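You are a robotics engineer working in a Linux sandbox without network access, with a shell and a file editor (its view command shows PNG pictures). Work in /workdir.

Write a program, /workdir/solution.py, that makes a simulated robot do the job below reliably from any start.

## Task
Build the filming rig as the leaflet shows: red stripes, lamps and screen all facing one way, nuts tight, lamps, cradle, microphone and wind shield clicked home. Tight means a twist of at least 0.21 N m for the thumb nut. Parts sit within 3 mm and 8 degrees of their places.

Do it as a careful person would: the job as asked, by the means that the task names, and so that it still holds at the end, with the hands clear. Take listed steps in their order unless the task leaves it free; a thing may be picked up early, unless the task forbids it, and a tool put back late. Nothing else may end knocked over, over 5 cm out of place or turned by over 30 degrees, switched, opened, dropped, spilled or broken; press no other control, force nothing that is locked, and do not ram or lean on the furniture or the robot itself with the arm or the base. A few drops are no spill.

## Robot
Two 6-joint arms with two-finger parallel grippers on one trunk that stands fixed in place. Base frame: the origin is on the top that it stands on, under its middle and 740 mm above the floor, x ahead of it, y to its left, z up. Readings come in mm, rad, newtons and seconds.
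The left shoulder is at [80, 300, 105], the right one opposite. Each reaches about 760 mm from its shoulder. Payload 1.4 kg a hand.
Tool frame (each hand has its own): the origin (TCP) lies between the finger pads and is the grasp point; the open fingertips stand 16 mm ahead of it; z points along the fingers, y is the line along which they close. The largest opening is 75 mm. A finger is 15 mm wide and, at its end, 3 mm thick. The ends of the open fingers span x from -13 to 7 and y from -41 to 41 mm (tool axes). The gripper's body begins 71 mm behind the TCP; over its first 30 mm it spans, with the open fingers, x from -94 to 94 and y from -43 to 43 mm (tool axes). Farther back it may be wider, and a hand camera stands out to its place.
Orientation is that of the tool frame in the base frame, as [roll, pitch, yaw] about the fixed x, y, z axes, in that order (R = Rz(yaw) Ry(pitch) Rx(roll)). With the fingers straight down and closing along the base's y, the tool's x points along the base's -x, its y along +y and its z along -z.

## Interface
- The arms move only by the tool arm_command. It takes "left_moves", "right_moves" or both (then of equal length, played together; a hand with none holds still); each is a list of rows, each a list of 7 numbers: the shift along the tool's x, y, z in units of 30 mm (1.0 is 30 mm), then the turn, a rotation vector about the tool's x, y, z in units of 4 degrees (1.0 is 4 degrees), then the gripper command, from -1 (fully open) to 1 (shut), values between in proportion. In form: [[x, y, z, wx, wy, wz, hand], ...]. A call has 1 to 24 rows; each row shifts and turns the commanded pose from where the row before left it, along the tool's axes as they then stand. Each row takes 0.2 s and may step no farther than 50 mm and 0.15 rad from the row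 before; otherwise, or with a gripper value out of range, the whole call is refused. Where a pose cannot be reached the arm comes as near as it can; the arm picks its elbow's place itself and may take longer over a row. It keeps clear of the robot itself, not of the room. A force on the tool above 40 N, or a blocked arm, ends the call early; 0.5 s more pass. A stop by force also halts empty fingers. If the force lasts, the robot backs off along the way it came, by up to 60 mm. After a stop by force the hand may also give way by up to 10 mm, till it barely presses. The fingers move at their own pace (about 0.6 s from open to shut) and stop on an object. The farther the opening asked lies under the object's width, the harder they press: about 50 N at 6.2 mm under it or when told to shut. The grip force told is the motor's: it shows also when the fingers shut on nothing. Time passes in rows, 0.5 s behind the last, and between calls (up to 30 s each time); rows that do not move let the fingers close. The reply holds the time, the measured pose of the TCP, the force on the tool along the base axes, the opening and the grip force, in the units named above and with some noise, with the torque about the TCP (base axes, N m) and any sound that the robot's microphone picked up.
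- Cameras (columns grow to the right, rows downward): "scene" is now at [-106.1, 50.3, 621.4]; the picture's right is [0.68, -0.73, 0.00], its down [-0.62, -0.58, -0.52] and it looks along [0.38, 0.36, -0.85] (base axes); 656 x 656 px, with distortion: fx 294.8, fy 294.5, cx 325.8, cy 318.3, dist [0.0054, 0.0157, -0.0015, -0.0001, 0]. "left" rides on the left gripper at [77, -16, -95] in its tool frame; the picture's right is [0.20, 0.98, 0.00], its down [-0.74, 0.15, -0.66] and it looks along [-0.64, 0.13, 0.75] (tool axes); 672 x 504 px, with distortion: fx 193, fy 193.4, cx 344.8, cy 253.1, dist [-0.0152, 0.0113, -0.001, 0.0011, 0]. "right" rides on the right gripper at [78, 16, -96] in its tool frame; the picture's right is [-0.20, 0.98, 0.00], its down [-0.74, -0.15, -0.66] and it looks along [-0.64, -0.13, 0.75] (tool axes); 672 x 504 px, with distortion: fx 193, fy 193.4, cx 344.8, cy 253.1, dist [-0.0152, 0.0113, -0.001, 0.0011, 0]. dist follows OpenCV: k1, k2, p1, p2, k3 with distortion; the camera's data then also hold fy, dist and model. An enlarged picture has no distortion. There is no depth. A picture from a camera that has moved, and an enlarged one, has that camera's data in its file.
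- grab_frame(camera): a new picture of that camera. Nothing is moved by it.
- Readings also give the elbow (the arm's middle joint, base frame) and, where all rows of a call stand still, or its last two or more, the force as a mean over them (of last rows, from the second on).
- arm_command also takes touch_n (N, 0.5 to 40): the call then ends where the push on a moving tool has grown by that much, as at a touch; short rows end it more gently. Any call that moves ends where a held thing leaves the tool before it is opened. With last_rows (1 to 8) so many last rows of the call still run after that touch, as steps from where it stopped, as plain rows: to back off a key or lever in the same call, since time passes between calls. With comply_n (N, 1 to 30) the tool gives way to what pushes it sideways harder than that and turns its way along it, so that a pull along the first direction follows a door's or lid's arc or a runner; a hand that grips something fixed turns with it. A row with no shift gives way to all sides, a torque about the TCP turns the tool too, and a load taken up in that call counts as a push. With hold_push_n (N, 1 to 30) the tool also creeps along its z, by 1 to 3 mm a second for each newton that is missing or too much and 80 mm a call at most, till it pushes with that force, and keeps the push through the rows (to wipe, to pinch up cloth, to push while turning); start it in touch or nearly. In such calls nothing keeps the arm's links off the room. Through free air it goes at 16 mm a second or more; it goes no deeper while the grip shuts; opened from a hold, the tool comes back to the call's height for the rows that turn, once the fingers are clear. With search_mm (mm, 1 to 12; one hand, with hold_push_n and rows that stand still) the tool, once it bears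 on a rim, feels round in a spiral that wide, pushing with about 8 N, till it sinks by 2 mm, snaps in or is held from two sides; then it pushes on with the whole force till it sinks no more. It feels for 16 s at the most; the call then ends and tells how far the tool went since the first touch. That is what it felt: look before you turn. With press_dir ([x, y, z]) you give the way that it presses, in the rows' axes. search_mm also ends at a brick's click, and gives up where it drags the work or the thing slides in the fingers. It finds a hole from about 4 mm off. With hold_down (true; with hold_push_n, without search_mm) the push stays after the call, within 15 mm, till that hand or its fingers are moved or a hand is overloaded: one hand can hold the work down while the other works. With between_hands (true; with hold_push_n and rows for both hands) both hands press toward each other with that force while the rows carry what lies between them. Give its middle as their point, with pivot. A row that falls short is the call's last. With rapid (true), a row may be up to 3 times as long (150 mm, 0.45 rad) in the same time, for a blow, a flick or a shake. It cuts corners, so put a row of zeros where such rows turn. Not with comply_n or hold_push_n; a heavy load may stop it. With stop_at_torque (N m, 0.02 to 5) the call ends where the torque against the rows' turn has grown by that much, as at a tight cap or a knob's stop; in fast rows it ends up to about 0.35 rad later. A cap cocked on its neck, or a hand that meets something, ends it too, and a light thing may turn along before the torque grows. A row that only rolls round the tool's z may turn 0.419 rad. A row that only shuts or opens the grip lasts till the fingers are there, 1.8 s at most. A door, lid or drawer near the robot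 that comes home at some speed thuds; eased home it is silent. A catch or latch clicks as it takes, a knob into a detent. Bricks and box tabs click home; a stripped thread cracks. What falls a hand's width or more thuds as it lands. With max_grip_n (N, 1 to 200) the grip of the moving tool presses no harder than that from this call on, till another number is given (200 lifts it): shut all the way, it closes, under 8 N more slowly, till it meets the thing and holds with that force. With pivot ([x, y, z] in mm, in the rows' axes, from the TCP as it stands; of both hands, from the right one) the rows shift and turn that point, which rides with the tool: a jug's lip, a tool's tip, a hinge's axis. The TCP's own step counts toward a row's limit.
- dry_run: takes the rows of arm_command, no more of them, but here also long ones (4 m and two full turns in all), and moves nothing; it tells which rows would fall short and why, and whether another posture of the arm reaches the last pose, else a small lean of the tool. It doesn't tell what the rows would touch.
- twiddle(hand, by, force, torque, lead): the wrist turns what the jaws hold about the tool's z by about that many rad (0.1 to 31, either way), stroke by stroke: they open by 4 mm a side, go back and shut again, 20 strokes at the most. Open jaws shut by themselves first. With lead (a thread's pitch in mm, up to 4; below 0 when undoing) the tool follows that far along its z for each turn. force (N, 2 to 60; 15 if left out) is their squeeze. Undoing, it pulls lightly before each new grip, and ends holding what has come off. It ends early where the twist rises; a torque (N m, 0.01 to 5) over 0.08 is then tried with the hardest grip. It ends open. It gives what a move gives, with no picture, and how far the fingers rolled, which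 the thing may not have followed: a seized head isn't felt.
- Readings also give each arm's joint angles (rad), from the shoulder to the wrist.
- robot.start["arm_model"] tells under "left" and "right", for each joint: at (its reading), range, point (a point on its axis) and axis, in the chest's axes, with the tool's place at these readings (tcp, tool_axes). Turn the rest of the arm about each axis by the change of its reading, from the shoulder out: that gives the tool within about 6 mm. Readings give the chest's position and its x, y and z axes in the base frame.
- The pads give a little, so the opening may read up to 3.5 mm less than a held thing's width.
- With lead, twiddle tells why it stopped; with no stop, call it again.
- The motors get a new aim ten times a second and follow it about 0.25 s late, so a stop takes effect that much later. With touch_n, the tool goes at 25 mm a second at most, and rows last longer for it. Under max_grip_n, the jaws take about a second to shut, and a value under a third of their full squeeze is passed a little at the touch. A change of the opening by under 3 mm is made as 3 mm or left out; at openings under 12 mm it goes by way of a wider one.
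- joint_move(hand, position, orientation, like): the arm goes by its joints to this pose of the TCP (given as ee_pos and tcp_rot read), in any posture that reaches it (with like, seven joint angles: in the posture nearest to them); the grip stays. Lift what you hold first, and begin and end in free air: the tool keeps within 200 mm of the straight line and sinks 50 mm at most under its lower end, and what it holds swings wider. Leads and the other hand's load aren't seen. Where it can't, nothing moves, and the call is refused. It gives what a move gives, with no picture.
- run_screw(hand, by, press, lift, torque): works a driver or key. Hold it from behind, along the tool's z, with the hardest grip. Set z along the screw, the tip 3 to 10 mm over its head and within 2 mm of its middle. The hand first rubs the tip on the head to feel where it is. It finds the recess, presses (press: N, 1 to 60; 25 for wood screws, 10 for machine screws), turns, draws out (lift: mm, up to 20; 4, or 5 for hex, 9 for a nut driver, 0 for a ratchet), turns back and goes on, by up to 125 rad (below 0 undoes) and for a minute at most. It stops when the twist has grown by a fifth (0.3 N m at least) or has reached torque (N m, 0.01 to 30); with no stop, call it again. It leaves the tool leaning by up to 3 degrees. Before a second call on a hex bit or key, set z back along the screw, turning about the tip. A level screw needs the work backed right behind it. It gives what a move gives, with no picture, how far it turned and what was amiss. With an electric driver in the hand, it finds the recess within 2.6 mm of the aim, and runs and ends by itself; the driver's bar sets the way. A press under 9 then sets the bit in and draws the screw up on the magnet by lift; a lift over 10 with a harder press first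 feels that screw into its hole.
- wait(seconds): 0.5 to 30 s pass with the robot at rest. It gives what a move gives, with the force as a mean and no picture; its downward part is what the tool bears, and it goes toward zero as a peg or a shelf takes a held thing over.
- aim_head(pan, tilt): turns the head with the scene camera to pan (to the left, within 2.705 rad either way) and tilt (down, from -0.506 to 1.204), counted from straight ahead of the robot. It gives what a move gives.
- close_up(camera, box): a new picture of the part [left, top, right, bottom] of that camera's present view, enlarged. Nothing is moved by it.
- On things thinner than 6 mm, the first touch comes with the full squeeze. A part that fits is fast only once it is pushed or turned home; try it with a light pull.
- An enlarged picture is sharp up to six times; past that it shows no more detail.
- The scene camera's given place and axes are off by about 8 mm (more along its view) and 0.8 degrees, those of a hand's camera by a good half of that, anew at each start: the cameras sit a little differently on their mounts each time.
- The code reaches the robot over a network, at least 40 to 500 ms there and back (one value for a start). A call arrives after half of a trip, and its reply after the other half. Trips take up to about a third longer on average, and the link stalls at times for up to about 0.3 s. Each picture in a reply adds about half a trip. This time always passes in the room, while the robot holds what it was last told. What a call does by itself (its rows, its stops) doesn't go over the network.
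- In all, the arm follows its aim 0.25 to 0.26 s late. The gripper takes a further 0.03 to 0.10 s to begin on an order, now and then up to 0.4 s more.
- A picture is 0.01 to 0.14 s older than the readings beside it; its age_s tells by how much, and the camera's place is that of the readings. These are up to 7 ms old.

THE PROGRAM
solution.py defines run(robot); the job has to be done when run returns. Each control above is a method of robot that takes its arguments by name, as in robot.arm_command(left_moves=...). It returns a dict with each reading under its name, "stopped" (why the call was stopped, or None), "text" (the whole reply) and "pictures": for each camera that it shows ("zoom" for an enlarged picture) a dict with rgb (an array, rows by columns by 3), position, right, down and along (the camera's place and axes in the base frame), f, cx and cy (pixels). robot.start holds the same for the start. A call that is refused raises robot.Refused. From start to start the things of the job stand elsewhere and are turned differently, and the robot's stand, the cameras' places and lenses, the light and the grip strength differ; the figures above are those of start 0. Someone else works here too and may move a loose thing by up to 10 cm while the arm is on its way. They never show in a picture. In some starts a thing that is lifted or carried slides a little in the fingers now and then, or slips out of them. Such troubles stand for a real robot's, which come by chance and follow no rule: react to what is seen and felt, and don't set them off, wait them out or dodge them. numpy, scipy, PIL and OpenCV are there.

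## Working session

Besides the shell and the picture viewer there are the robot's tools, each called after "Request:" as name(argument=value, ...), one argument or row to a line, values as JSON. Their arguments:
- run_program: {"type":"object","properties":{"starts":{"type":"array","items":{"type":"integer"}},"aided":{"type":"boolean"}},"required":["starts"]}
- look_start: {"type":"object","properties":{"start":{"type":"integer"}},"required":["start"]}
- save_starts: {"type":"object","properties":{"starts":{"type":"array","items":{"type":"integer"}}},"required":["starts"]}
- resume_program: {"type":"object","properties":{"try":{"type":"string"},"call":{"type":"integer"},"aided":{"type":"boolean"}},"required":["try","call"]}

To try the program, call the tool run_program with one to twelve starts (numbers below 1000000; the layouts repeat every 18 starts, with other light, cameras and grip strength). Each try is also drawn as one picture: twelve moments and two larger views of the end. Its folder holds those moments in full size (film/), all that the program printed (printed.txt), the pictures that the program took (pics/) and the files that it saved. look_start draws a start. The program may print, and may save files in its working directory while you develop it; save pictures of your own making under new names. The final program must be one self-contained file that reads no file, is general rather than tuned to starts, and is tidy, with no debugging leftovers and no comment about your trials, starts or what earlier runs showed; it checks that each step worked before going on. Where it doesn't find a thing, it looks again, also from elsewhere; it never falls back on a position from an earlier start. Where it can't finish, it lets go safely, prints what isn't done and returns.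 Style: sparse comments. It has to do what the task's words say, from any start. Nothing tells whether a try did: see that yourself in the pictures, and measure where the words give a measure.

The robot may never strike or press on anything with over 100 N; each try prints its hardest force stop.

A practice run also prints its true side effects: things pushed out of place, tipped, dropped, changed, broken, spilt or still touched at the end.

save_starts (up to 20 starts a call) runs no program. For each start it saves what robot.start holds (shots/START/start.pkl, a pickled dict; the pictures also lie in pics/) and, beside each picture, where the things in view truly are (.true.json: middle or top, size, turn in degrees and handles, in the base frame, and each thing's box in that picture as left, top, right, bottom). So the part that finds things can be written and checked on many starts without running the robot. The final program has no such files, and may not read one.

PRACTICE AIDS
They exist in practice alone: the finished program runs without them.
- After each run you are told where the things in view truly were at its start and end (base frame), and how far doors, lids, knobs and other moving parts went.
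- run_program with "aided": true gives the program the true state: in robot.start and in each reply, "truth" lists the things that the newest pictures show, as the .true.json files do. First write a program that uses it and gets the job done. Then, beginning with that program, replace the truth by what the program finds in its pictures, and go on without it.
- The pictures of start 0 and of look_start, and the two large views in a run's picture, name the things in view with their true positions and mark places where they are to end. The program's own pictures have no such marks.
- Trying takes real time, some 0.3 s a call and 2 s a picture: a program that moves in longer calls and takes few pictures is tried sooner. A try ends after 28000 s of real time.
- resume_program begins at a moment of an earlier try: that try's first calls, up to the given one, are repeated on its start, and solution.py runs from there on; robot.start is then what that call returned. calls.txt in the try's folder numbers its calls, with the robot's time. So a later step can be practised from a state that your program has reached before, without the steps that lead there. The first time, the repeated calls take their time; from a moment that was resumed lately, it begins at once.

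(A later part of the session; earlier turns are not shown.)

```bash
cd /workdir && cat src/55_*.py src/60_*.py
```

```text
class Trouble(Exception):
    """A step that did not work."""


class OutOfReach(Trouble):
    """No grasp serves both ends of a part's way."""


def tool_pose(point, heading, tilt):
    """Fingers down, leaning by tilt toward the heading; the camera is on the side behind."""
    return frame(point, rot(EZ * heading * DEG) @ rot(-EY * tilt * DEG) @ np.diag([-1.0, 1, -1]))


def cloud(bodies, T):
    """Points on the skin of some bodies, in the frame T."""
    return np.vstack([apply(inv(T) @ b.pose, b.shape.skin) for b in bodies])


class Obstacles:
    def __init__(self, bodies, T=frame()):
        self.items = []
        for b in bodies:
            corners = apply(inv(T), b.corners)
            self.items.append((inv(b.pose) @ T, b.shape, corners.min(0), corners.max(0)))

    def gap(self, points, most=20.0, table=True):
        """The least distance of some points from these bodies and the table."""
        lo, hi = points.min(0), points.max(0)
        most = min(most, lo[2]) if table else most
        for T, shape, low, high in self.items:
            reach = max(most, 0)
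            if (lo < high + reach).all() and (hi > low - reach).all():
                near = ((points > low - reach) & (points < high + reach)).all(1)
                most = min(most, shape.distance(apply(T, points[near]), reach))
        return most


class Arm(Limb):
    """Moves a tool to true poses, as far as the arm's errors are known.

    The joints are springs, so the arm presses by aiming its joints past a target posture.
    """
    STIFFNESS = np.array([80.0, 80, 80, 10, 10, 10])

    def __init__(self, robot, world, side):
        super().__init__(world, Chain(robot.start, side), side)
        self.robot, self.hand, self.width, self.heard = robot, -1.0, 0, ""
        self.take(robot.start)
        self.rest()
        self.home = tool_pose(self.chain.foot + (350, 0, 150), 0, 10)

    @property
    def pose(self):
        return self.tool.pose

    @property
    def holds(self):
        return self.squeeze > 1.5 and self.gap > 0.4 * self.width > 0

    def bearing(self, point):
        return np.arctan2(*(point - self.chain.foot)[1::-1]) / DEG

    def rest(self):
        """Takes it that the command is where the tool is."""
        self.aim, self.target, self.trim, self.lead = self.read, self.q, np.zeros(6), np.zeros(6)

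    def take(self, reply):
        self.reply, self.read, self.gap = reply, pose_in(reply, self.side), reply[self.side + "_finger_gap"]
        self.squeeze = reply[self.side + "_grasp_force"]
        self.heard += str(reply.get("heard", ""))
        self.update(self.read)
        self.open_to(self.gap)

    def play(self, postures, **options):
        rows = []
        for T in self.chain.forward(np.reshape(postures, (-1, 6)))[0]:
            start, twist = self.aim, between(self.aim, T)
            n = int(max(norm(twist[:3]) / 48, norm(twist[3:]) / 0.145)) + 1
            for k in range(n):
                step = inv(self.aim) @ twisted(start, twist * (k + 1) / n, start[:3, 3])
                rows.append([float(v) for v in (*step[:3, 3] / 30, *rotvec(step[:3, :3]) / (4 * DEG), self.hand)])
                self.aim = self.aim @ step
            self.aim = T
        for i in range(0, len(rows), 24):
            self.take(self.robot.arm_command(**{self.side + "_moves": rows[i:i + 24]}, **options))
            if reason := "it has slipped out" if self.width and not self.holds else self.reply["stopped"]:
                self.rest()
                self.sync()
                raise Trouble(reason)

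    def sync(self):
        """Sets the robot's command to the aim anew, since rows only count from the command."""
        angles = Rotation.from_matrix(self.aim[:3, :3]).as_euler("xyz")
        with suppress(self.robot.Refused):
            self.take(self.robot.joint_move(hand=self.side, position=self.aim[:3, 3].tolist(), orientation=angles.tolist(),
                                            like=list(self.reply[self.side + "_joint angles"])))

    def aim_fingers(self, gap):
        self.hand = float(np.clip(1 - gap / 37.5, -1, 1))

    def grip(self, gap, width=0):
        """Sets the opening; a width is that of a part to be held."""
        self.aim_fingers(gap)
        self.width = 0
        with suppress(Trouble):
            self.play(self.target + self.lead)
        self.width = width

    def twist(self, axis, point):
        """The torque in N m that the joints' springs bring to bear about an axis; friction takes some."""
        turned = twisted(self.tool_at(self.target), np.r_[0, 0, 0, axis * DEG], point)
        way = (self.joints_for(turned, self.target)[0] - self.target) / DEG
        return self.STIFFNESS * (self.target + self.lead - self.q) @ way

    def follow(self, poses, push=0.0, at=None, **options):
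        """Goes through poses close to each other, and ends pressing down at a point with a force."""
        q = self.joints_for(poses, self.target)
        if not np.isfinite(q).all():
            raise Trouble("a pose is out of reach")
        T, points, axes = self.chain.forward(q[-1] + self.bend(q[-1]))
        torque = (np.cross((T[:3, 3] if at is None else at) - points, -EZ * push / 1000) * axes).sum(1)
        lead = self.trim + torque / self.STIFFNESS
        steps = max(len(q), int(np.abs(lead - self.lead).max() / (2 * DEG)) + 1)
        q = q[np.minimum(np.arange(steps), len(q) - 1)] + np.linspace(self.lead, lead, steps + 1)[1:]
        self.target, self.lead = q[-1] - lead, lead
        self.play(q, **options)

    def move(self, goal, step=10.0, **options):
        start = self.tool_at(self.target)
        twist = between(start, goal)
        n = int(max(norm(twist[:3]) / step, norm(twist[3:]) / (step * 0.006))) + 1
        self.follow([twisted(start, twist * (k + 1) / n, start[:3, 3]) for k in range(n)], **options)

    def learn(self, most=2.0):
        """Makes up, from the next move on, for the degrees that sag and friction have left of a free move."""
        if np.abs(self.target - self.q).max() > most * DEG:
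            raise Trouble("something is in the hand's way")
        self.trim = self.trim + 0.7 * (self.target - self.q)

    def settle(self, goal, within=0.6, tries=3):
        for _ in range(tries):
            self.move(goal)
            self.learn()
            if norm(between(self.pose, goal)[:3]) < within:
                break

    def travel(self, goal):
        """Goes by the joints to a pose, around all that is known to stand in the way."""
        end = self.joints_for(goal)[0]
        if self.chain.room(end) < 0:
            raise Trouble("a pose is out of reach")
        legs = [[]]
        for a, b in pairwise(self.route(self.q, end)):
            n = int(1.5 * self.length(a, b) / 36) + 2
            if len(legs[-1]) + n > 24:
                legs.append([])
            t = np.arange(1, n + 1) / n
            legs[-1] += list(a + np.outer(t * t * (3 - 2 * t), b - a))
        self.sync()
        self.target, self.trim, self.lead = end, np.zeros(6), np.zeros(6)
        for leg in filter(len, legs):
            self.play(leg)
        self.learn(6)

    def leaned(self, pose, pivot, axis=None, room=1.5):
        """The pose, leaned outward about a point as far as the wrist needs to reach it."""
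        outward = np.cross(pose[:3, 3] - self.chain.foot, EZ)
        axis = unit(outward if axis is None else axis * (axis @ outward))
        poses = [twisted(pose, np.r_[0, 0, 0, axis * lean * DEG], pivot) for lean in np.r_[0:6:0.5, 6:25]]
        rooms = self.chain.room(self.joints_for(poses))
        return poses[np.argmax(rooms >= min(room, rooms.max()))]

    @cache
    def opened(self, gap):
        """The bare hand at an opening, in the tool's frame: points on its skin, and its solids."""
        hand = [self.tool, self.camera, *self.fingers]
        self.open_to(min(75, gap))
        points, solids = cloud(hand, self.pose), Obstacles(hand, self.pose)
        self.open_to(self.gap)
        return points, solids

    def surroundings(self):
        """Points on the hand and its load, in the tool's frame, and all else that is known."""
        carried = self.world.family(self.tool)
        return cloud(carried, self.pose), Obstacles([b for b in self.world.known() if b not in carried])

    def clearance(self, pose):
        points, room = self.surroundings()
        return room.gap(apply(pose, points))

    def length(self, a, b):
        """How far the tool goes between two postures, with a turn of one radian as 260 mm."""
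        T = self.chain.forward(np.linspace(a, b, 9))[0]
        turns = norm(rotvec(T[1:, :3, :3] @ T[:-1, :3, :3].swapaxes(1, 2)), axis=1)
        return 8 * max(norm(np.diff(T[:, :3, 3], axis=0), axis=1).max(), 260 * turns.max())

    def above(self, q):
        """Ways up or back from a posture, each a list of postures; the tool leans out where it must."""
        T = self.tool_at(q)
        out = unit((T[:3, 3] - self.chain.foot) * (1, 1, 0))
        back = self.joints_for(T @ frame(-60 * EZ), q)
        ways = [[]]
        for rise in (20, 50, 90, 140, 200):
            poses = [twisted(T, np.r_[rise * EZ + away * out, np.cross(out, EZ) * lean * DEG], T[:3, 3])
                     for away, lean in ((0, 0), (0, 8), (15, 8), (0, 16), (25, 16), (10, 25), (50, 25), (30, 35), (80, 35), (80, 50))]
            found = self.joints_for(poses, q)
            found = found[(self.chain.room(found) > 1) & (self.chain.self_gap(found) > 4)]
            if len(found):
                ways += [way + [found[0]] for way in ways[:3]]
        return ways + [[b] for b in back if self.chain.room(b) > 1]

    def route(self, start, end, margin=14.0):
        points, room = self.surroundings()
        ends = self.tool_at(np.array([start, end]))
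        tight = np.array([room.gap(apply(T, points)) for T in ends]) - 2.5

        @cache
        def slack(a, b):
            q = np.linspace(a, b, int(self.length(a, b) / 10) + 2)
            least = min(0, self.chain.self_gap(q).min() - min(2, self.chain.self_gap(np.array([start, end])).min()))
            for T in self.tool_at(q):
                away = norm(ends[:, :3, 3] - T[:3, 3], axis=1)
                least = min(least, room.gap(apply(T, points), margin) - min(margin, *(tight + 0.12 * away)))
                if least < -6:
                    break
            return least

        paths = [[start, *up, *down[::-1], end] for up in self.above(start) for down in self.above(end)]
        paths.sort(key=lambda path: norm(np.diff(path, axis=0) * (1, 1, 1, 0.6, 0.4, 0.2), axis=1).sum() + 0.05 * len(path))
        best = -6, None
        for path in paths:
            least = 0
            for a, b in sorted(pairwise(map(tuple, path)), key=lambda leg: norm(np.subtract(*leg))):
                least = min(least, slack(a, b))
                if least <= best[0]:
                    break
            if least > best[0]:
                best = least, path
            if least == 0:
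                break
        if best[1] is None:
            raise Trouble("no clear way for the arm")
        return best[1]


SIGNS = {
    "base": (12, range(-180, 180, 6), [("grey", (-66, 54), both(126)), ("red", (59, 67), both(124))]),
    **dict.fromkeys(("lamp tray", "phone tray"), (20, range(-90, 90, 6), [("wood", both(81), both(91))])),
    "bar": (14, range(-90, 90, 2), [("red", (13, 18), both(153))]),
    "remote": (18, range(-90, 90, 15), [("grey", both(4), both(4, -11)), ("grey", both(4), both(4, 11))]),
    "nut": (11, [0], [("brass", both(11), both(11))]),
    "shield": (18, [0], [("yellow", both(13), both(13))]),
}
TABLE, CELL = np.array([(-60, -360), (660, 1060)]), 2.0


class Eye:
    """Looks with a hand's camera and tells the world what it sees."""

    def __init__(self, arm):
        self.arm, self.world, self.camera = arm, arm.world, arm.camera
        first = arm.robot.start["pictures"][arm.side]
        self.white = self.table_colour(View(first, self.camera, 1))
        self.lens = View(first, self.camera, self.white)
        self.fit(self.lens, arm.fingers, 0.35)

    def table_colour(self, view):
        grid = np.mgrid[140:390:5, -300:300:5, 0:1].reshape(3, -1).T + self.arm.chain.foot
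        uv, depth = view.project(grid)
        rgb = view.rgb[tuple(uv[view.inside(uv) & (depth > 0)].astype(int).T[::-1])]
        level = rgb.min(1)
        return np.median(rgb[level > np.percentile(level, 55)], axis=0)

    def picture(self, points=None):
        """A new picture, enlarged to hold these points if any are given."""
        robot, side, size = self.arm.robot, self.arm.side, self.lens.size
        if points is None:
            picture = robot.grab_frame(camera=side)["pictures"][side]
        else:
            uv = self.lens.project(points)[0].clip(0, size)
            half = size * np.clip((np.ptp(uv, axis=0) / size).max() / 2 + 0.02, 1 / 10, 0.5)
            middle = ((uv.min(0) + uv.max(0)) / 2).clip(half, size - half)
            picture = robot.close_up(camera=side, box=[int(v) for v in np.r_[middle - half, middle + half]])["pictures"]["zoom"]
        self.arm.read = pose_of(picture) @ inv(self.arm.chain.mount)
        self.arm.update(self.arm.read)
        return View(picture, self.camera, self.white)

    def fit(self, view, bodies, least=0.5, doubts=()):
        """Fits bodies; a fit under `least` is not taken in.

        Each doubt, a share and a function that loosens the state, is tried as well while the fit is under that share.
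        """
        world = self.world
        first = world.save()
        best = world.fit(view, bodies), world.save()
        for enough, loosen in doubts:
            if not best[0] > enough:
                world.restore(first)
                loosen()
                share = world.fit(view, bodies)
                if share > np.nan_to_num(best[0]) + 0.06:
                    best = share, world.save()
        world.restore(best[1] if best[0] >= least else first)
        return best[0]

    def agreement(self, view, body):
        """How much of one body's outline shows where it is thought to be, 0 to 1."""
        e = Edges(view, [body], [b for b in self.world.known() if b is not self.camera])
        if len(e.uv) < 12:
            return np.nan
        scale = view.f[0] / e.depth
        e.measure(3 + scale)
        vote = np.bincount(e.edge)[e.edge] ** -0.5
        return float(e.match(0 * scale, np.maximum(1.3, 0.6 * scale))[1] @ vote / vote.sum())

    def in_plain_view(self, view, body):
        uv, depth = view.project(apply(body.pose, body.shape.skin))
        others = [b for b in self.world.known() if b not in self.world.family(body) and b is not self.camera]
        free = self.uncovered(view, others)[tuple(uv.clip(0, view.size - 1).astype(int).T[::-1])]
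        return np.mean((free > 0) & (depth > 25) & (depth < 350)) > 0.5

    def uncovered(self, view, bodies):
        """Where the picture is valid and shows none of these bodies."""
        mask = view.valid.copy()
        for b in bodies:
            for _, corners in b.shape.solids:
                uv, depth = view.project(apply(b.pose, corners))
                if (depth > 5).sum() > 2:
                    hull = cv2.convexHull(uv[depth > 5].clip(-3000, 3000).astype(np.int32))
                    cv2.fillConvexPoly(mask, hull, 0)
        return cv2.erode(mask, np.ones((5, 5), np.uint8))

    def sightings(self, view, sign, others):
        """The likeliest (score, x, y, yaw) of a pattern of paints, on a top view of the table."""
        height, yaws, patches = sign
        x, y = np.meshgrid(*(np.arange(lo, hi, CELL) for lo, hi in TABLE.T))
        uv, depth = view.project(np.dstack([x, y, 0 * x + height]))
        uv = np.where(depth[..., None] > 30, uv, -9).astype(np.float32)
        eye = view.pose[:3, 3]
        seen = cv2.remap(self.uncovered(view, others), uv, None, cv2.INTER_NEAREST, borderValue=0)
        seen = np.float32(seen * (np.hypot(x - eye[0], y - eye[1]) < 1.7 * eye[2]))
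        if not seen.any():
            return []
        rgb = cv2.remap(view.rgb, uv, None, cv2.INTER_LINEAR)
        layers = np.float32(np.dstack([seen] + [paint_match(rgb, paint) * seen for paint, _, _ in patches]))
        left, top, w, h = cv2.boundingRect(np.uint8(seen))
        middle, n = np.array([left + w / 2, top + h / 2]), int(np.hypot(w, h) / 2)
        pad = int(max(np.abs([xs, ys]).max() for _, xs, ys in patches) / CELL) + 16
        found = []
        for yaw in yaws:
            R = rot(EZ * yaw * DEG)[:2, :2]
            turned = cv2.warpAffine(layers, np.c_[R, middle - R @ (n + pad, n + pad)], (2 * (n + pad),) * 2,
                                    flags=cv2.INTER_LINEAR | cv2.WARP_INVERSE_MAP)
            sums = cv2.integral(turned, sdepth=cv2.CV_32F)

            def total(xs, ys, grow, layer):
                (x0, x1), (y0, y1) = np.rint((np.array([xs, ys]) + (-grow, grow)) / CELL + 0.5).astype(int) + pad
                parts = [sums[j:j + 2 * n:2, i:i + 2 * n:2, [0, layer]] for j in (y0, y1) for i in (x0, x1)]
                return parts[0] - parts[1] - parts[2] + parts[3], (x1 - x0) * (y1 - y0)

            score = 1
            for k, (_, xs, ys) in enumerate(patches):
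                gap = 4 + 0.04 * min(np.ptp(xs), np.ptp(ys))
                (inner, area), (near, near_area), (far, far_area) = (total(xs, ys, i * gap, k + 1) for i in range(3))
                ring, ring_area = far - near, far_area - near_area
                on = inner[..., 1] / np.maximum(inner[..., 0], 0.7 * area)
                off = ring[..., 1] / np.maximum(ring[..., 0], 1)
                score = score * (on - 1.6 * off).clip(0) ** (1 / len(patches)) * (ring[..., 0] > 0.4 * ring_area)
            score = np.float32(score)
            for i, j in np.argwhere((score > 0.2) & (score == cv2.dilate(score, np.ones((9, 9)))))[:50]:
                found.append((score[i, j], *TABLE[0] + CELL * (middle + R @ (2 * j - n, 2 * i - n)), yaw))
        apart = []
        for sighting in sorted(found, reverse=True):
            at = np.array(sighting[1:3])
            if np.abs(at - TABLE).min() > 110 and all(norm(at - other[1:3]) > 25 + (pad - 16) * CELL / 2 for other in apart):
                apart.append(sighting)
        return [sighting for sighting in apart[:3] if sighting[0] > 0.55 * apart[0][0]]

    def find(self, view, body):
        """Searches a picture for a thing that stands on the table."""
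        world = self.world
        first, group = world.save(), world.family(body)
        others = [b for b in world.known() if b not in group and b is not self.camera]
        best = (0.55 if body.kind in PARTS else 0.48), first
        for _, x, y, yaw in self.sightings(view, SIGNS[body.kind], others):
            turns = (0, 90, 180, 270) if "tray" in body.kind else (0, 180) if body.kind in ("bar", "remote") else (0,)
            for turn in sorted(turns, key=lambda turn: abs(wrap(yaw + turn))):
                world.restore(first)
                pose = frame((x, y, 0), yaw=yaw + turn)
                if body.kind == "bar" and turn:
                    pose = pose @ frame((-30.4, 0, 0))
                world.put(body, None, pose, (60, 60, 0), (0, 0, 0 if body.kind == "shield" else 20))
                across = np.linalg.svd([pose[:3, 3] - self.camera.pose[:3, 3]])[2][1:]
                rows = world.relative(body, self.camera, pose[:3, 3])
                world.measure(np.vstack([across @ rows[:3], rows[5]]), np.zeros(3), (4, 4, 4 * DEG))
                share = world.fit(view, group)
                if share > best[0] + 0.04:
                    best = share, world.save()
                if best[0] > 0.62:
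                    break
        world.restore(best[1])
        return best[1] is not first
```

```bash
cd /workdir && cat src/65_*.py src/68_*.py
```

```text
@dataclass(eq=False)
class Grasp:
    pose: np.ndarray        # the tool's, in the part's frame
    width: float
    cost: float = 0
    drop: float = 0         # how far the part is left to slide home by itself
    final: bool = False     # whether it is meant for setting the part in

    def turned(self, turn):
        return replace(self, pose=frame(yaw=turn) @ self.pose)


@dataclass(eq=False)
class Part:
    """How a kind of part is held and set in."""
    grasps: list            # those that suit its seat
    pinches: list           # (axis, width, points) of all places where it can be held at all
    entry: float            # height over its seat at which it enters what takes it
    turns: tuple = (0,)     # turns about its axis that change nothing
    clicks: bool = False
    soft: bool = False
    rim: float = 0          # how far a wall beside the entry stands higher

    @cache
    def any_grasps(self):
        return [Grasp(frame(point, np.roll(np.eye(3), axis - 1, 0) @ rot(EY * angle * DEG)) @ frame(-tip * EZ, yaw=flip),
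                      width, tip / 6 + norm(np.subtract(point, points[0])) / 60)
                for axis, width, points in self.pinches for point in points
                for angle in ANY_TURN for flip in (0, 180) for tip in (0, 6, 10, 13, 15.2)]


def holds(width, points, headings, tilts, drops=(0,)):
    """Earlier points, small tilts and short drops are preferred."""
    return [Grasp(tool_pose(point, heading, tilt), width, 0.6 * rank + abs(tilt) / 12 + drop / 8, drop, True)
            for rank, point in enumerate(points) for heading in headings for tilt in tilts for drop in drops]


def spots(xs, ys, zs):
    return list(product(*map(np.atleast_1d, (xs, ys, zs))))


ANY_TURN, FLATS, ALONG, ACROSS = tuple(range(0, 360, 15)), tuple(range(0, 360, 30)), (0, 180), (-90, 90)
PARTS = {
    "remote": Part(holds(29.5, [(0, 0, 19)], ACROSS, (0, 10, -10, 20)),
                   [(0, 29.5, spots(0, (0, 16, -16), 9)), (1, 49.2, spots(0, 0, 9))], 5.5),
    "microphone": Part(holds(21.8, spots(0, 0, (44, 50)), (0,), (0, 10, 20)),
                       [(1, 21.8, spots(0, 0, (35, 20, 50)))], 12, ANY_TURN, clicks=True),
    "shield": Part(holds(34, [(0, 0, 24)], (0,), (0, 10, 20, 30)),
                   [(1, 34, spots(0, 0, (20, 9, 28)))], 23, ANY_TURN, clicks=True, soft=True),
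    "tube": Part(holds(21.8, spots(0, 0, (50, 60)), (0,), range(0, 45, 5), (0, 15, 30)),
                 [(1, 21.8, spots(0, 0, (40, 15, 65)))], 110, ANY_TURN),
    "bar": Part(holds(35.6, spots(0, (0, 25, -25, 45, -45, 60, -60), 19), ACROSS, range(-10, 25, 5)),
                [(0, 35.6, spots(0, (0, 45, -45), 7)), (2, 14, spots(0, (30, -30), 7))], 30),
    "nut": Part(holds(29, [(0, 0, 19)], (0,), (0,), (8,)), [(1, 29, spots(0, 0, 10))], 16.5, FLATS),
    "cradle": Part(holds(59.8, [(-7, 0, 69), (-8, 0, 72)], ALONG, range(-10, 45, 5))
                   + holds(19.6, [(0, 0, 34)], ACROSS, range(-20, 35, 5)),
                   [(0, 19.6, spots(0, 0, 24)), (1, 19.6, spots(0, 0, 22)), (1, 59.8, spots(-7, 0, 66)),
                    (0, 17.2, spots(0, (40, -40, 62, -62), 42)), (2, 15.5, spots(-5, (45, -45), 44))], 12, clicks=True),
    "lamp": Part(holds(53.6, spots(0, 0, (52, 58, 46, 64)) + [(6, 0, 64)], ALONG, range(-10, 45, 5)),
                 [(1, 53.6, spots((3, -4, 10), 0, (47, 32, 62))), (0, 35.7, spots(-8, 0, (42, 52))),
                  (2, 49.6, spots(0, (18, -18), 47)), (1, 18, spots(0, 0, 17))], 12, clicks=True),
    "battery": Part(holds(35.6, [(-1, 0, 51), (0, 0, 45)], ALONG, range(-10, 55, 5), (0, 4, 11))
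                    + holds(11.7, spots(0, 0, (52, 46)), ACROSS, range(-45, 70, 5), (4, 11)),
                    [(1, 35.6, spots(0, 0, (27, 10, 44))), (0, 11.7, spots(0, (0, 9, -9), (27, 10, 44))),
                     (2, 53.9, spots(0, 0, 27))], 28, rim=10),
    "filter": Part(holds(45.6, spots(-2, 0, (55, 48)), ALONG, range(-10, 55, 5), (8, 15))
                   + holds(3.4, spots(0, 0, (57, 50)), ACROSS, range(-45, 70, 5), (8, 15)),
                   [(1, 45.6, spots(0, 0, (31, 12, 50))), (0, 3.4, spots(0, (0, 13, -13), (31, 10, 52))),
                    (2, 61.9, spots(0, 0, 31))], 46),
    "phone": Part(holds(8.4, spots(0, (0, 20, -20, 45, -45, 58, -58), (56, 42)), ACROSS, range(-45, 80, 5)),
                  [(0, 8.4, spots(0, (0, 30, -30, 56, -56), (54, 17))), (2, 70.6, spots(0, (0, 28, -28), 35.3))], 19, rim=15),
}
FAR_NUT = Part(holds(29, spots(0, 0, (17, 19)), (0,), range(0, 50, 5)), [], 0, FLATS)
MEETINGS = [(340, 0, 180), (320, -60, 200), (380, 60, 160), (300, 20, 240)]


def strain(arm, goals, slack=0):
    """How awkward pairs of tool poses are, each a grasp and the way out of it; inf where out of reach."""
    costs, likely = np.full(len(goals), np.inf), goals[:, 0, 2, 2] < 0.3
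    if likely.any():
        q = arm.joints_for(goals[likely]).reshape(-1, 2, 6)
        room, gap = arm.chain.room(q), np.nan_to_num(arm.chain.self_gap(q), nan=-99).min(1)
        fits = (room[:, 0] + slack > 1.5) & (room[:, 1] + slack > -1.5) & (gap + slack > 3)
        room = room.min(1)
        cost = (12 - room).clip(0) / 4 + (2 - room).clip(0) + (20 - gap).clip(0) / 10 + np.abs(q[..., 5]).max(1) ** 2 / 3
        costs[likely] = np.where(fits, cost, np.inf)
    return costs


class Holds:
    """One arm's grasps on a part at one pose, where it is picked up or, with an entry, set in."""

    def __init__(self, arm, body, grasps, pose, entry=None, slack=0):
        self.arm, self.body, self.grasps, self.pose, self.entry, self.slack = arm, body, grasps, pose, entry, slack
        self.room = Obstacles(arm.world.things(but=body))
        goals = [[shifted(pose @ grasp.pose, rise * EZ) for rise in self.rises(grasp)[::2]] for grasp in grasps]
        self.floor = strain(arm, np.reshape(goals, (-1, 2, 4, 4)), slack) + [grasp.cost / 2 for grasp in grasps]

    def rises(self, grasp):
        return (0, 45, 15) if self.entry is None else (grasp.drop, (grasp.drop + self.entry) / 2, self.entry + 3)

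    def cost(self, k):
        grasp = self.grasps[k]
        points = apply(grasp.pose, self.arm.opened(grasp.width + (16 if self.entry is None else 8))[0])
        gap = min(self.room.gap(apply(self.pose, points) + rise * EZ, 8) for rise in self.rises(grasp))
        if self.entry is None:
            gap = min(gap, *(self.body.shape.distance(points + rise * self.pose[2, :3], 8) + 2 for rise in (0, 15)))
        return self.floor[k] + (8 - gap) / 4 + max(0, 3 - gap) if gap + self.slack > 0.8 else np.inf

    def best(self, among):
        """The least cost among some of the grasps, and which one has it."""
        best = np.inf, -1
        for k in sorted(among, key=self.floor.__getitem__):
            if self.floor[k] >= best[0]:
                break
            best = min(best, (self.cost(k), k))
        return best


def variants(part):
    """A part's grasps in all of its turns, and the indices of each one's turns."""
    grasps = [grasp.turned(turn) for grasp in part.grasps for turn in part.turns]
    return grasps, np.arange(len(grasps)).reshape(len(part.grasps), -1)


def choose_grasp(arm, body, part, end):
    """The grasp that serves both ends of a part's way best, and the turn of the end pose that goes with it."""
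    grasps, groups = variants(part)
    ends = Holds(arm, body, grasps, body.pose), Holds(arm, body, grasps, end, part.entry)
    floor = sum(holds.floor[groups].min(1) for holds in ends)
    best = np.inf, None
    for group in np.argsort(floor):
        if floor[group] >= best[0]:
            break
        (pick_cost, i), (place_cost, j) = (holds.best(groups[group]) for holds in ends)
        if pick_cost + place_cost < best[0]:
            best = pick_cost + place_cost, (grasps[i], (j - i) * 360 / len(part.turns))
    if best[1] is None:
        raise OutOfReach(f"no way to hold the {body.kind}")
    return best[1]


def unlike(grasps, count, usable):
    """The first usable grasps that differ from each other."""
    found, poses = [], np.zeros((0, 4, 4))
    for grasp in grasps:
        if len(found) < count and (np.abs((poses - grasp.pose) * (25, 25, 25, 1)).max((1, 2)) > 9).all():
            if grasp := usable(grasp):
                found.append(grasp)
                poses = np.vstack([poses, grasp.pose[None]])
    return found


def stand_off(body, grasp):
    """How far a hand has to draw back from a grasp for its fingertips to clear the part."""
    points = apply(inv(grasp.pose), body.shape.skin)
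    return 20 - points[np.abs(points[:, 0]) < 25, 2].min()


class Relay:
    """Plans how a part passes from hand to hand till one of them can set it in."""

    def __init__(self, arms, body, end, margin):
        self.other, self.body, self.part, self.end = dict(zip(arms, arms[::-1])), body, PARTS[body.kind], end
        self.room, self.margin, self.meetings_left = Obstacles(arms[0].world.things(but=body)), margin, 80

    def from_table(self):
        """The arm that is to pick the part up, and its grasp."""
        for hops in (1, 2):
            for arm in reversed(self.other):
                if link := self.link(arm, self.picks(arm), hops):
                    return arm, link[0]
        raise OutOfReach(f"no way to hold the {self.body.kind}")

    def from_hand(self, arm, grasp):
        """The other hand's grasp, and the part's pose where they meet."""
        if link := self.link(arm, (grasp,), 1) or self.link(arm, (grasp,), 2):
            return link[1:]
        raise OutOfReach(f"no way to hold the {self.body.kind} anew")

    @cache
    def picks(self, arm):
        up = self.body.pose[2, :3]
        grasps = [grasp.turned(turn) for turn in self.part.turns for axis in [up @ rot(EZ * turn * DEG)]
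                  for grasp in self.part.any_grasps() if axis @ grasp.pose[:3, 2] < -0.65 and abs(axis @ grasp.pose[:3, 1]) < 0.5]
        grasps = [replace(g, cost=2 * g.cost + 8 * abs(up @ g.pose[:3, 1]) + 5 * (1 + up @ g.pose[:3, 2])) for g in grasps]
        holds = Holds(arm, self.body, grasps, self.body.pose)
        index = {grasps[k]: k for k in np.argsort(holds.floor) if holds.floor[k] < np.inf}
        return tuple(unlike(index, 25, lambda g: (cost := holds.cost(index[g])) < np.inf and replace(g, cost=cost)))

    @cache
    def middles(self, arm):
        grasps = sorted((g for g in self.part.any_grasps() if g.cost < 2.2), key=lambda g: g.cost)
        grasps = unlike(grasps, 250, lambda g: self.slides_off(arm, g) and g)
        return [grasp.turned(turn) for grasp in grasps for turn in self.part.turns if turn in (0, 30, 60, 90, 120, 150)]

    @cache
    def ends(self, arm):
        grasps, groups = variants(self.part)
        holds = Holds(arm, self.body, grasps, self.end, self.part.entry)
        rated = [replace(grasp, cost=holds.best(group)[0]) for grasp, group in zip(self.part.grasps, groups)]
        return [grasp.turned(turn) for grasp in rated if grasp.cost < np.inf for turn in self.part.turns if turn % 30 == 0]

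    @cache
    def link(self, giver, givens, hops):
        """The best grasp to pass on, the one to take the part with, and the part's pose meanwhile."""
        taker = self.other[giver]
        takens = self.ends(taker) if hops == 1 else self.middles(taker) if self.ends(giver) else []
        if not givens or not takens:
            return None
        a, b = (np.array([[*apply(g.pose, (-25, 0, -100)), g.cost] for g in grasps]) for grasps in (givens, takens))
        apart = norm(a[:, None, :3] - b[:, :3], axis=2)
        costs = np.where(apart > 110, a[:, 3:] + 1.5 * b[:, 3] + (190 - apart).clip(0) / 25, np.inf)
        for k in np.argsort(costs, None)[:min(1500, np.isfinite(costs).sum())]:
            given, taken = givens[k // len(b)], takens[k % len(b)]
            if self.get_along(giver, given, taker, taken) and (hops == 1 or self.link(taker, (taken,), 1)):
                if (pose := self.meeting(giver, given, taker, taken)) is not None:
                    return given, taken, pose

    @cache
    def slides_off(self, arm, grasp):
        points = arm.opened(grasp.width + 16)[0]
        return all(self.body.shape.distance(apply(grasp.pose, points - back * EZ), 3) > 1.5 for back in (0, 15, 30))

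    def get_along(self, giver, given, taker, taken):
        """Whether one hand can come and the other one go without touching."""
        if not (self.slides_off(giver, given) and self.slides_off(taker, taken)):
            return False
        points, solids = taker.opened(taken.width + 16)[0], giver.opened(given.width + 12)[1]
        T = inv(given.pose) @ taken.pose
        return all(solids.gap(apply(T, points - coming * EZ) + going * EZ, self.margin, table=False) >= self.margin
                   for coming, going in ((0, 0), (15, 0), (0, 15), (35, 0), (0, 35)))

    def meeting(self, giver, given, taker, taken):
        self.meetings_left -= 1
        if self.meetings_left < 0:
            return None
        poses = self.offers(giver) @ frame(R=given.pose[:3, :3].T) @ frame(-(given.pose[:3, 3] + taken.pose[:3, 3]) / 2)
        costs, hands = np.zeros(len(poses)), [cloud([self.body], self.body.pose)]
        for arm, grasp in ((taker, taken), (giver, given)):
            way = np.array([grasp.pose, grasp.pose @ frame(-(stand_off(self.body, grasp) + 15) * EZ)])
            left = np.isfinite(costs)
            costs[left] += strain(arm, poses[left, None] @ way, -8)
            hands += [apply(T, arm.opened(grasp.width + 16)[0]) for T in way]
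        hands = np.vstack(hands)
        for k in np.argsort(costs)[:min(60, np.isfinite(costs).sum())]:
            if self.room.gap(apply(poses[k], hands), 25) >= 25:
                return poses[k]

    @cache
    def offers(self, arm):
        return np.array([tool_pose(point, arm.bearing(np.array(point)) + swing, tilt) @ frame(yaw=roll)
                         for point in MEETINGS for swing in range(-60, 61, 20) for tilt in range(0, 106, 15)
                         for roll in range(-100, 101, 25)])


LOOKOUTS = [(310, 360, 70), (300, 130, 20), (200, 50, -120), (310, 250, -70), (370, 520, -20), (220, 670, 110),
            (400, 660, 40), (420, 60, -40), (410, 300, 0), (300, -60, -60), (230, 500, 60), (330, 780, 70)]
LEFT_ASIDE = tool_pose((300, 560, 170), 50, 20)


class Scene:
    """The arms, the things of the job, and the ways to look at them."""

    def __init__(self, robot):
        self.world = world = World()
        self.arms = self.left, self.right = Arm(robot, world, "left"), Arm(robot, world, "right")
        self.eyes, self.right_calibrated = {arm: Eye(arm) for arm in self.arms}, False
        self.base, self.bar, self.remote, self.shield = map(world.add, ("base", "bar", "remote", "shield"))
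        self.nuts = [world.add("nut"), world.add("nut")]
        self.trays = lamp_tray, phone_tray = world.add("lamp tray"), world.add("phone tray")

        def slotted(kind, tray, *place):
            body = world.add(kind, tray, frame(place), (0.4, 0.4, 0.1), (0.7, 0.7, len(PARTS[kind].turns) == 1))
            body.homes.append((tray, body.local))
            return body

        self.lamps = [slotted("lamp", lamp_tray, -50, y, 8) for y in (48, -48)]
        self.batteries = [slotted("battery", lamp_tray, 10, y, 4) for y in (-48, 48)]
        self.filters = [slotted("filter", lamp_tray, 60, y, 4) for y in (-48, 48)]
        self.phone, self.cradle = slotted("phone", phone_tray, -60, 0, 4), slotted("cradle", phone_tray, -5, 0, 8)
        self.tubes = [slotted("tube", phone_tray, 55, y, 4) for y in (0, 62)]
        self.microphone = slotted("microphone", phone_tray, 55, -62, 8)

    def standing(self):
        """The things that stand on the table, the large ones first."""
        things = [b for b in self.world.bodies if b.parent is None and b.kind != "tool"]
        return sorted(things, key=lambda b: -np.ptp(b.shape.corners[:, :2], axis=0).prod())

    def holder(self, body):
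        return next((arm for arm in self.arms if body.parent is arm.tool), None)

    def lose(self, body):
        body.astray = body.pose
        self.world.put(body, None, None, 0, 0)

    def make_way(self, arm):
        """Takes the other hand out of the space between the arms."""
        other, aside = (self.right, self.right.home) if arm is self.left else (self.left, LEFT_ASIDE)
        if norm(between(other.pose, aside)[:3]) > 80:
            other.travel(aside)

    def look(self, arm, points=None):
        """Takes a picture and follows all that is known in it; a wide one is searched for the rest."""
        world, eye = self.world, self.eyes[arm]
        self.view = view = eye.picture(points)
        found = [b for b in self.standing() if b.local is not None]
        for body in sorted(found, key=lambda b: eye.uncovered(view, world.family(b)).sum()):
            self.follow_standing(arm, body)
        for body in world.bodies:
            if body.kind in PARTS and self.holder(body):
                self.follow_held(arm, body)
        for body in self.standing() if points is None else ():
            if (body.local is None or body.misses) and body.astray is None and eye.find(view, body):
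                body.misses = 0
                self.doubt_overlaps(body)

    def follow_standing(self, arm, body):
        world, eye, level = self.world, self.eyes[arm], frame(body.middle)

        def loosen():
            arm.fade(0)
            world.loosen(body, (2, 2, 0), (0, 0, 10 if body.kind == "nut" else 1.5), level)

        if body.kind in PARTS:
            world.loosen(body, (0.6, 0.6, 0), (0, 0, 3 if body.kind == "nut" else 0), level)
        body.share = eye.fit(self.view, world.family(body), doubts=[(0.85, loosen)])
        if body.share > 0.55:
            body.misses = 0
        elif body.share < 0.5 and eye.in_plain_view(self.view, body):
            body.misses += 1

    def follow_held(self, arm, body):
        """A held part may have slid between the pads."""
        world, holder = self.world, self.holder(body)

        def slid(shift, turn, by=0):
            def loosen():
                body.local = frame(R=rot(EY * by * DEG)) @ body.local
                world.loosen(body, (shift, 0.5, shift), (1, turn, 1), holder.pose)
                if arm is not holder:
                    world.loosen(body, 3, 2)
            return loosen

        least = 0.35 if PARTS[body.kind].soft else 0.5
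        world.loosen(body, (0.2, 0, 0.2), (0, 0.3, 2 * (body.kind == "nut")), holder.pose)
        doubts = [(0.85, slid(3, 4)), (least + 0.25, slid(9, 8))] + [(least + 0.1, slid(9, 8, by)) for by in (-20, 20, -40, 40)]
        body.share = self.eyes[arm].fit(self.view, [body], least, doubts)
        body.misses = body.misses + 1 if body.share < least else 0

    def doubt_overlaps(self, body):
        room = Obstacles(self.world.family(body))
        for other in self.standing():
            if other is not body and other.local is not None and room.gap(cloud([other], frame()), table=False) < -3:
                other.misses += 1

    def close_look(self, arm, body, down=0):
        corners = np.vstack([body.corners, body.corners - down * EZ])
        self.look(arm, np.vstack([corners + 14 * way for way in (EX, -EX, EY, -EY)]))

    def sees(self, arm, body, shift=1, turn=5):
        """Whether the last picture bears out a body's pose, or one within some doubt of it."""
        eye = self.eyes[arm]
        if eye.agreement(self.view, body) < 0.72:
            eye.fit(self.view, [body], doubts=[(1, lambda: self.world.loosen(body, shift, turn))])
        return not eye.agreement(self.view, body) < (0.45 if PARTS[body.kind].soft else 0.58)

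    def look_from_above(self, arm, x, y, heading):
        """Brings the camera over a place, heading about one way, and looks."""
        poses, costs = [], []
        for turn in range(-90, 91, 30):
            for height in (205, 235, 265):
                at = np.r_[x, y, height] - apply(frame(yaw=heading + turn), (50, 0, 0))
                out = unit((at - arm.chain.foot) * (1, 1, 0))
                for lean in range(0, 55, 5):
                    poses.append(twisted(tool_pose(at, heading + turn, 0), np.r_[0, 0, 0, np.cross(out, EZ) * lean * DEG], at))
                    costs.append(abs(turn) / 3 + lean + height / 10)
        q = arm.joints_for(poses)
        costs = np.where((arm.chain.room(q) > 3) & (arm.chain.self_gap(q) > 10), costs, np.inf)
        self.make_way(arm)
        for k in np.argsort(costs):
            if costs[k] < np.inf and arm.clearance(poses[k]) >= 20:
                arm.travel(poses[k])
                self.look(arm)
                return True

    def locate(self, body):
        """Searches for a thing that is not found yet, or was not seen where it had been."""
        if body.local is not None and not body.misses:
            return
        last = body.astray if body.local is None else body.pose
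        places = list(LOOKOUTS)
        if last is not None:
            places.sort(key=lambda place: norm(place[:2] - last[:2, 3]))
            places.insert(0, (*last[:2, 3], self.left.bearing(last[:3, 3])))
        for place in places if body.astray is None else ():
            self.look_from_above(self.left, *place)
            if body.local is not None and not body.misses:
                return
        if body.kind not in PARTS or not self.search(body, frame(LOOKOUTS[0][:2] + (0,)) if last is None else last):
            raise Trouble(f"the {body.kind} is not to be found")

    def search(self, body, last):
        return False

    def survey(self):
        for place in LOOKOUTS[:6]:
            self.look_from_above(self.left, *place)
        for body in self.standing():
            self.locate(body)

    def calibrate_right(self):
        """Lets the right hand look at what the left one has found, to learn its own errors."""
        if not self.right_calibrated:
            for thing in (self.trays[0], self.base):
                self.look_from_above(self.right, *thing.pose[:2, 3], self.right.bearing(thing.pose[:3, 3]))
            self.right_calibrated = True

    def free_spot(self, arm, body):
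        """A place on the table, well within reach, with room round it."""
        room = Obstacles(self.world.things(but=body))
        places = np.mgrid[150:420:15, -400:700:15, 10:11].reshape(3, -1).T
        reach = norm(places - arm.chain.foot, axis=1)
        places = places[(reach > 260) & (reach < 390)]
        costs = [norm(at - body.pose[:3, 3]) / 10 - room.gap(at + np.outer((0, 40, 80), EZ), 70, table=False) for at in places]
        return frame(places[np.argmin(costs)] * (1, 1, 0))
```

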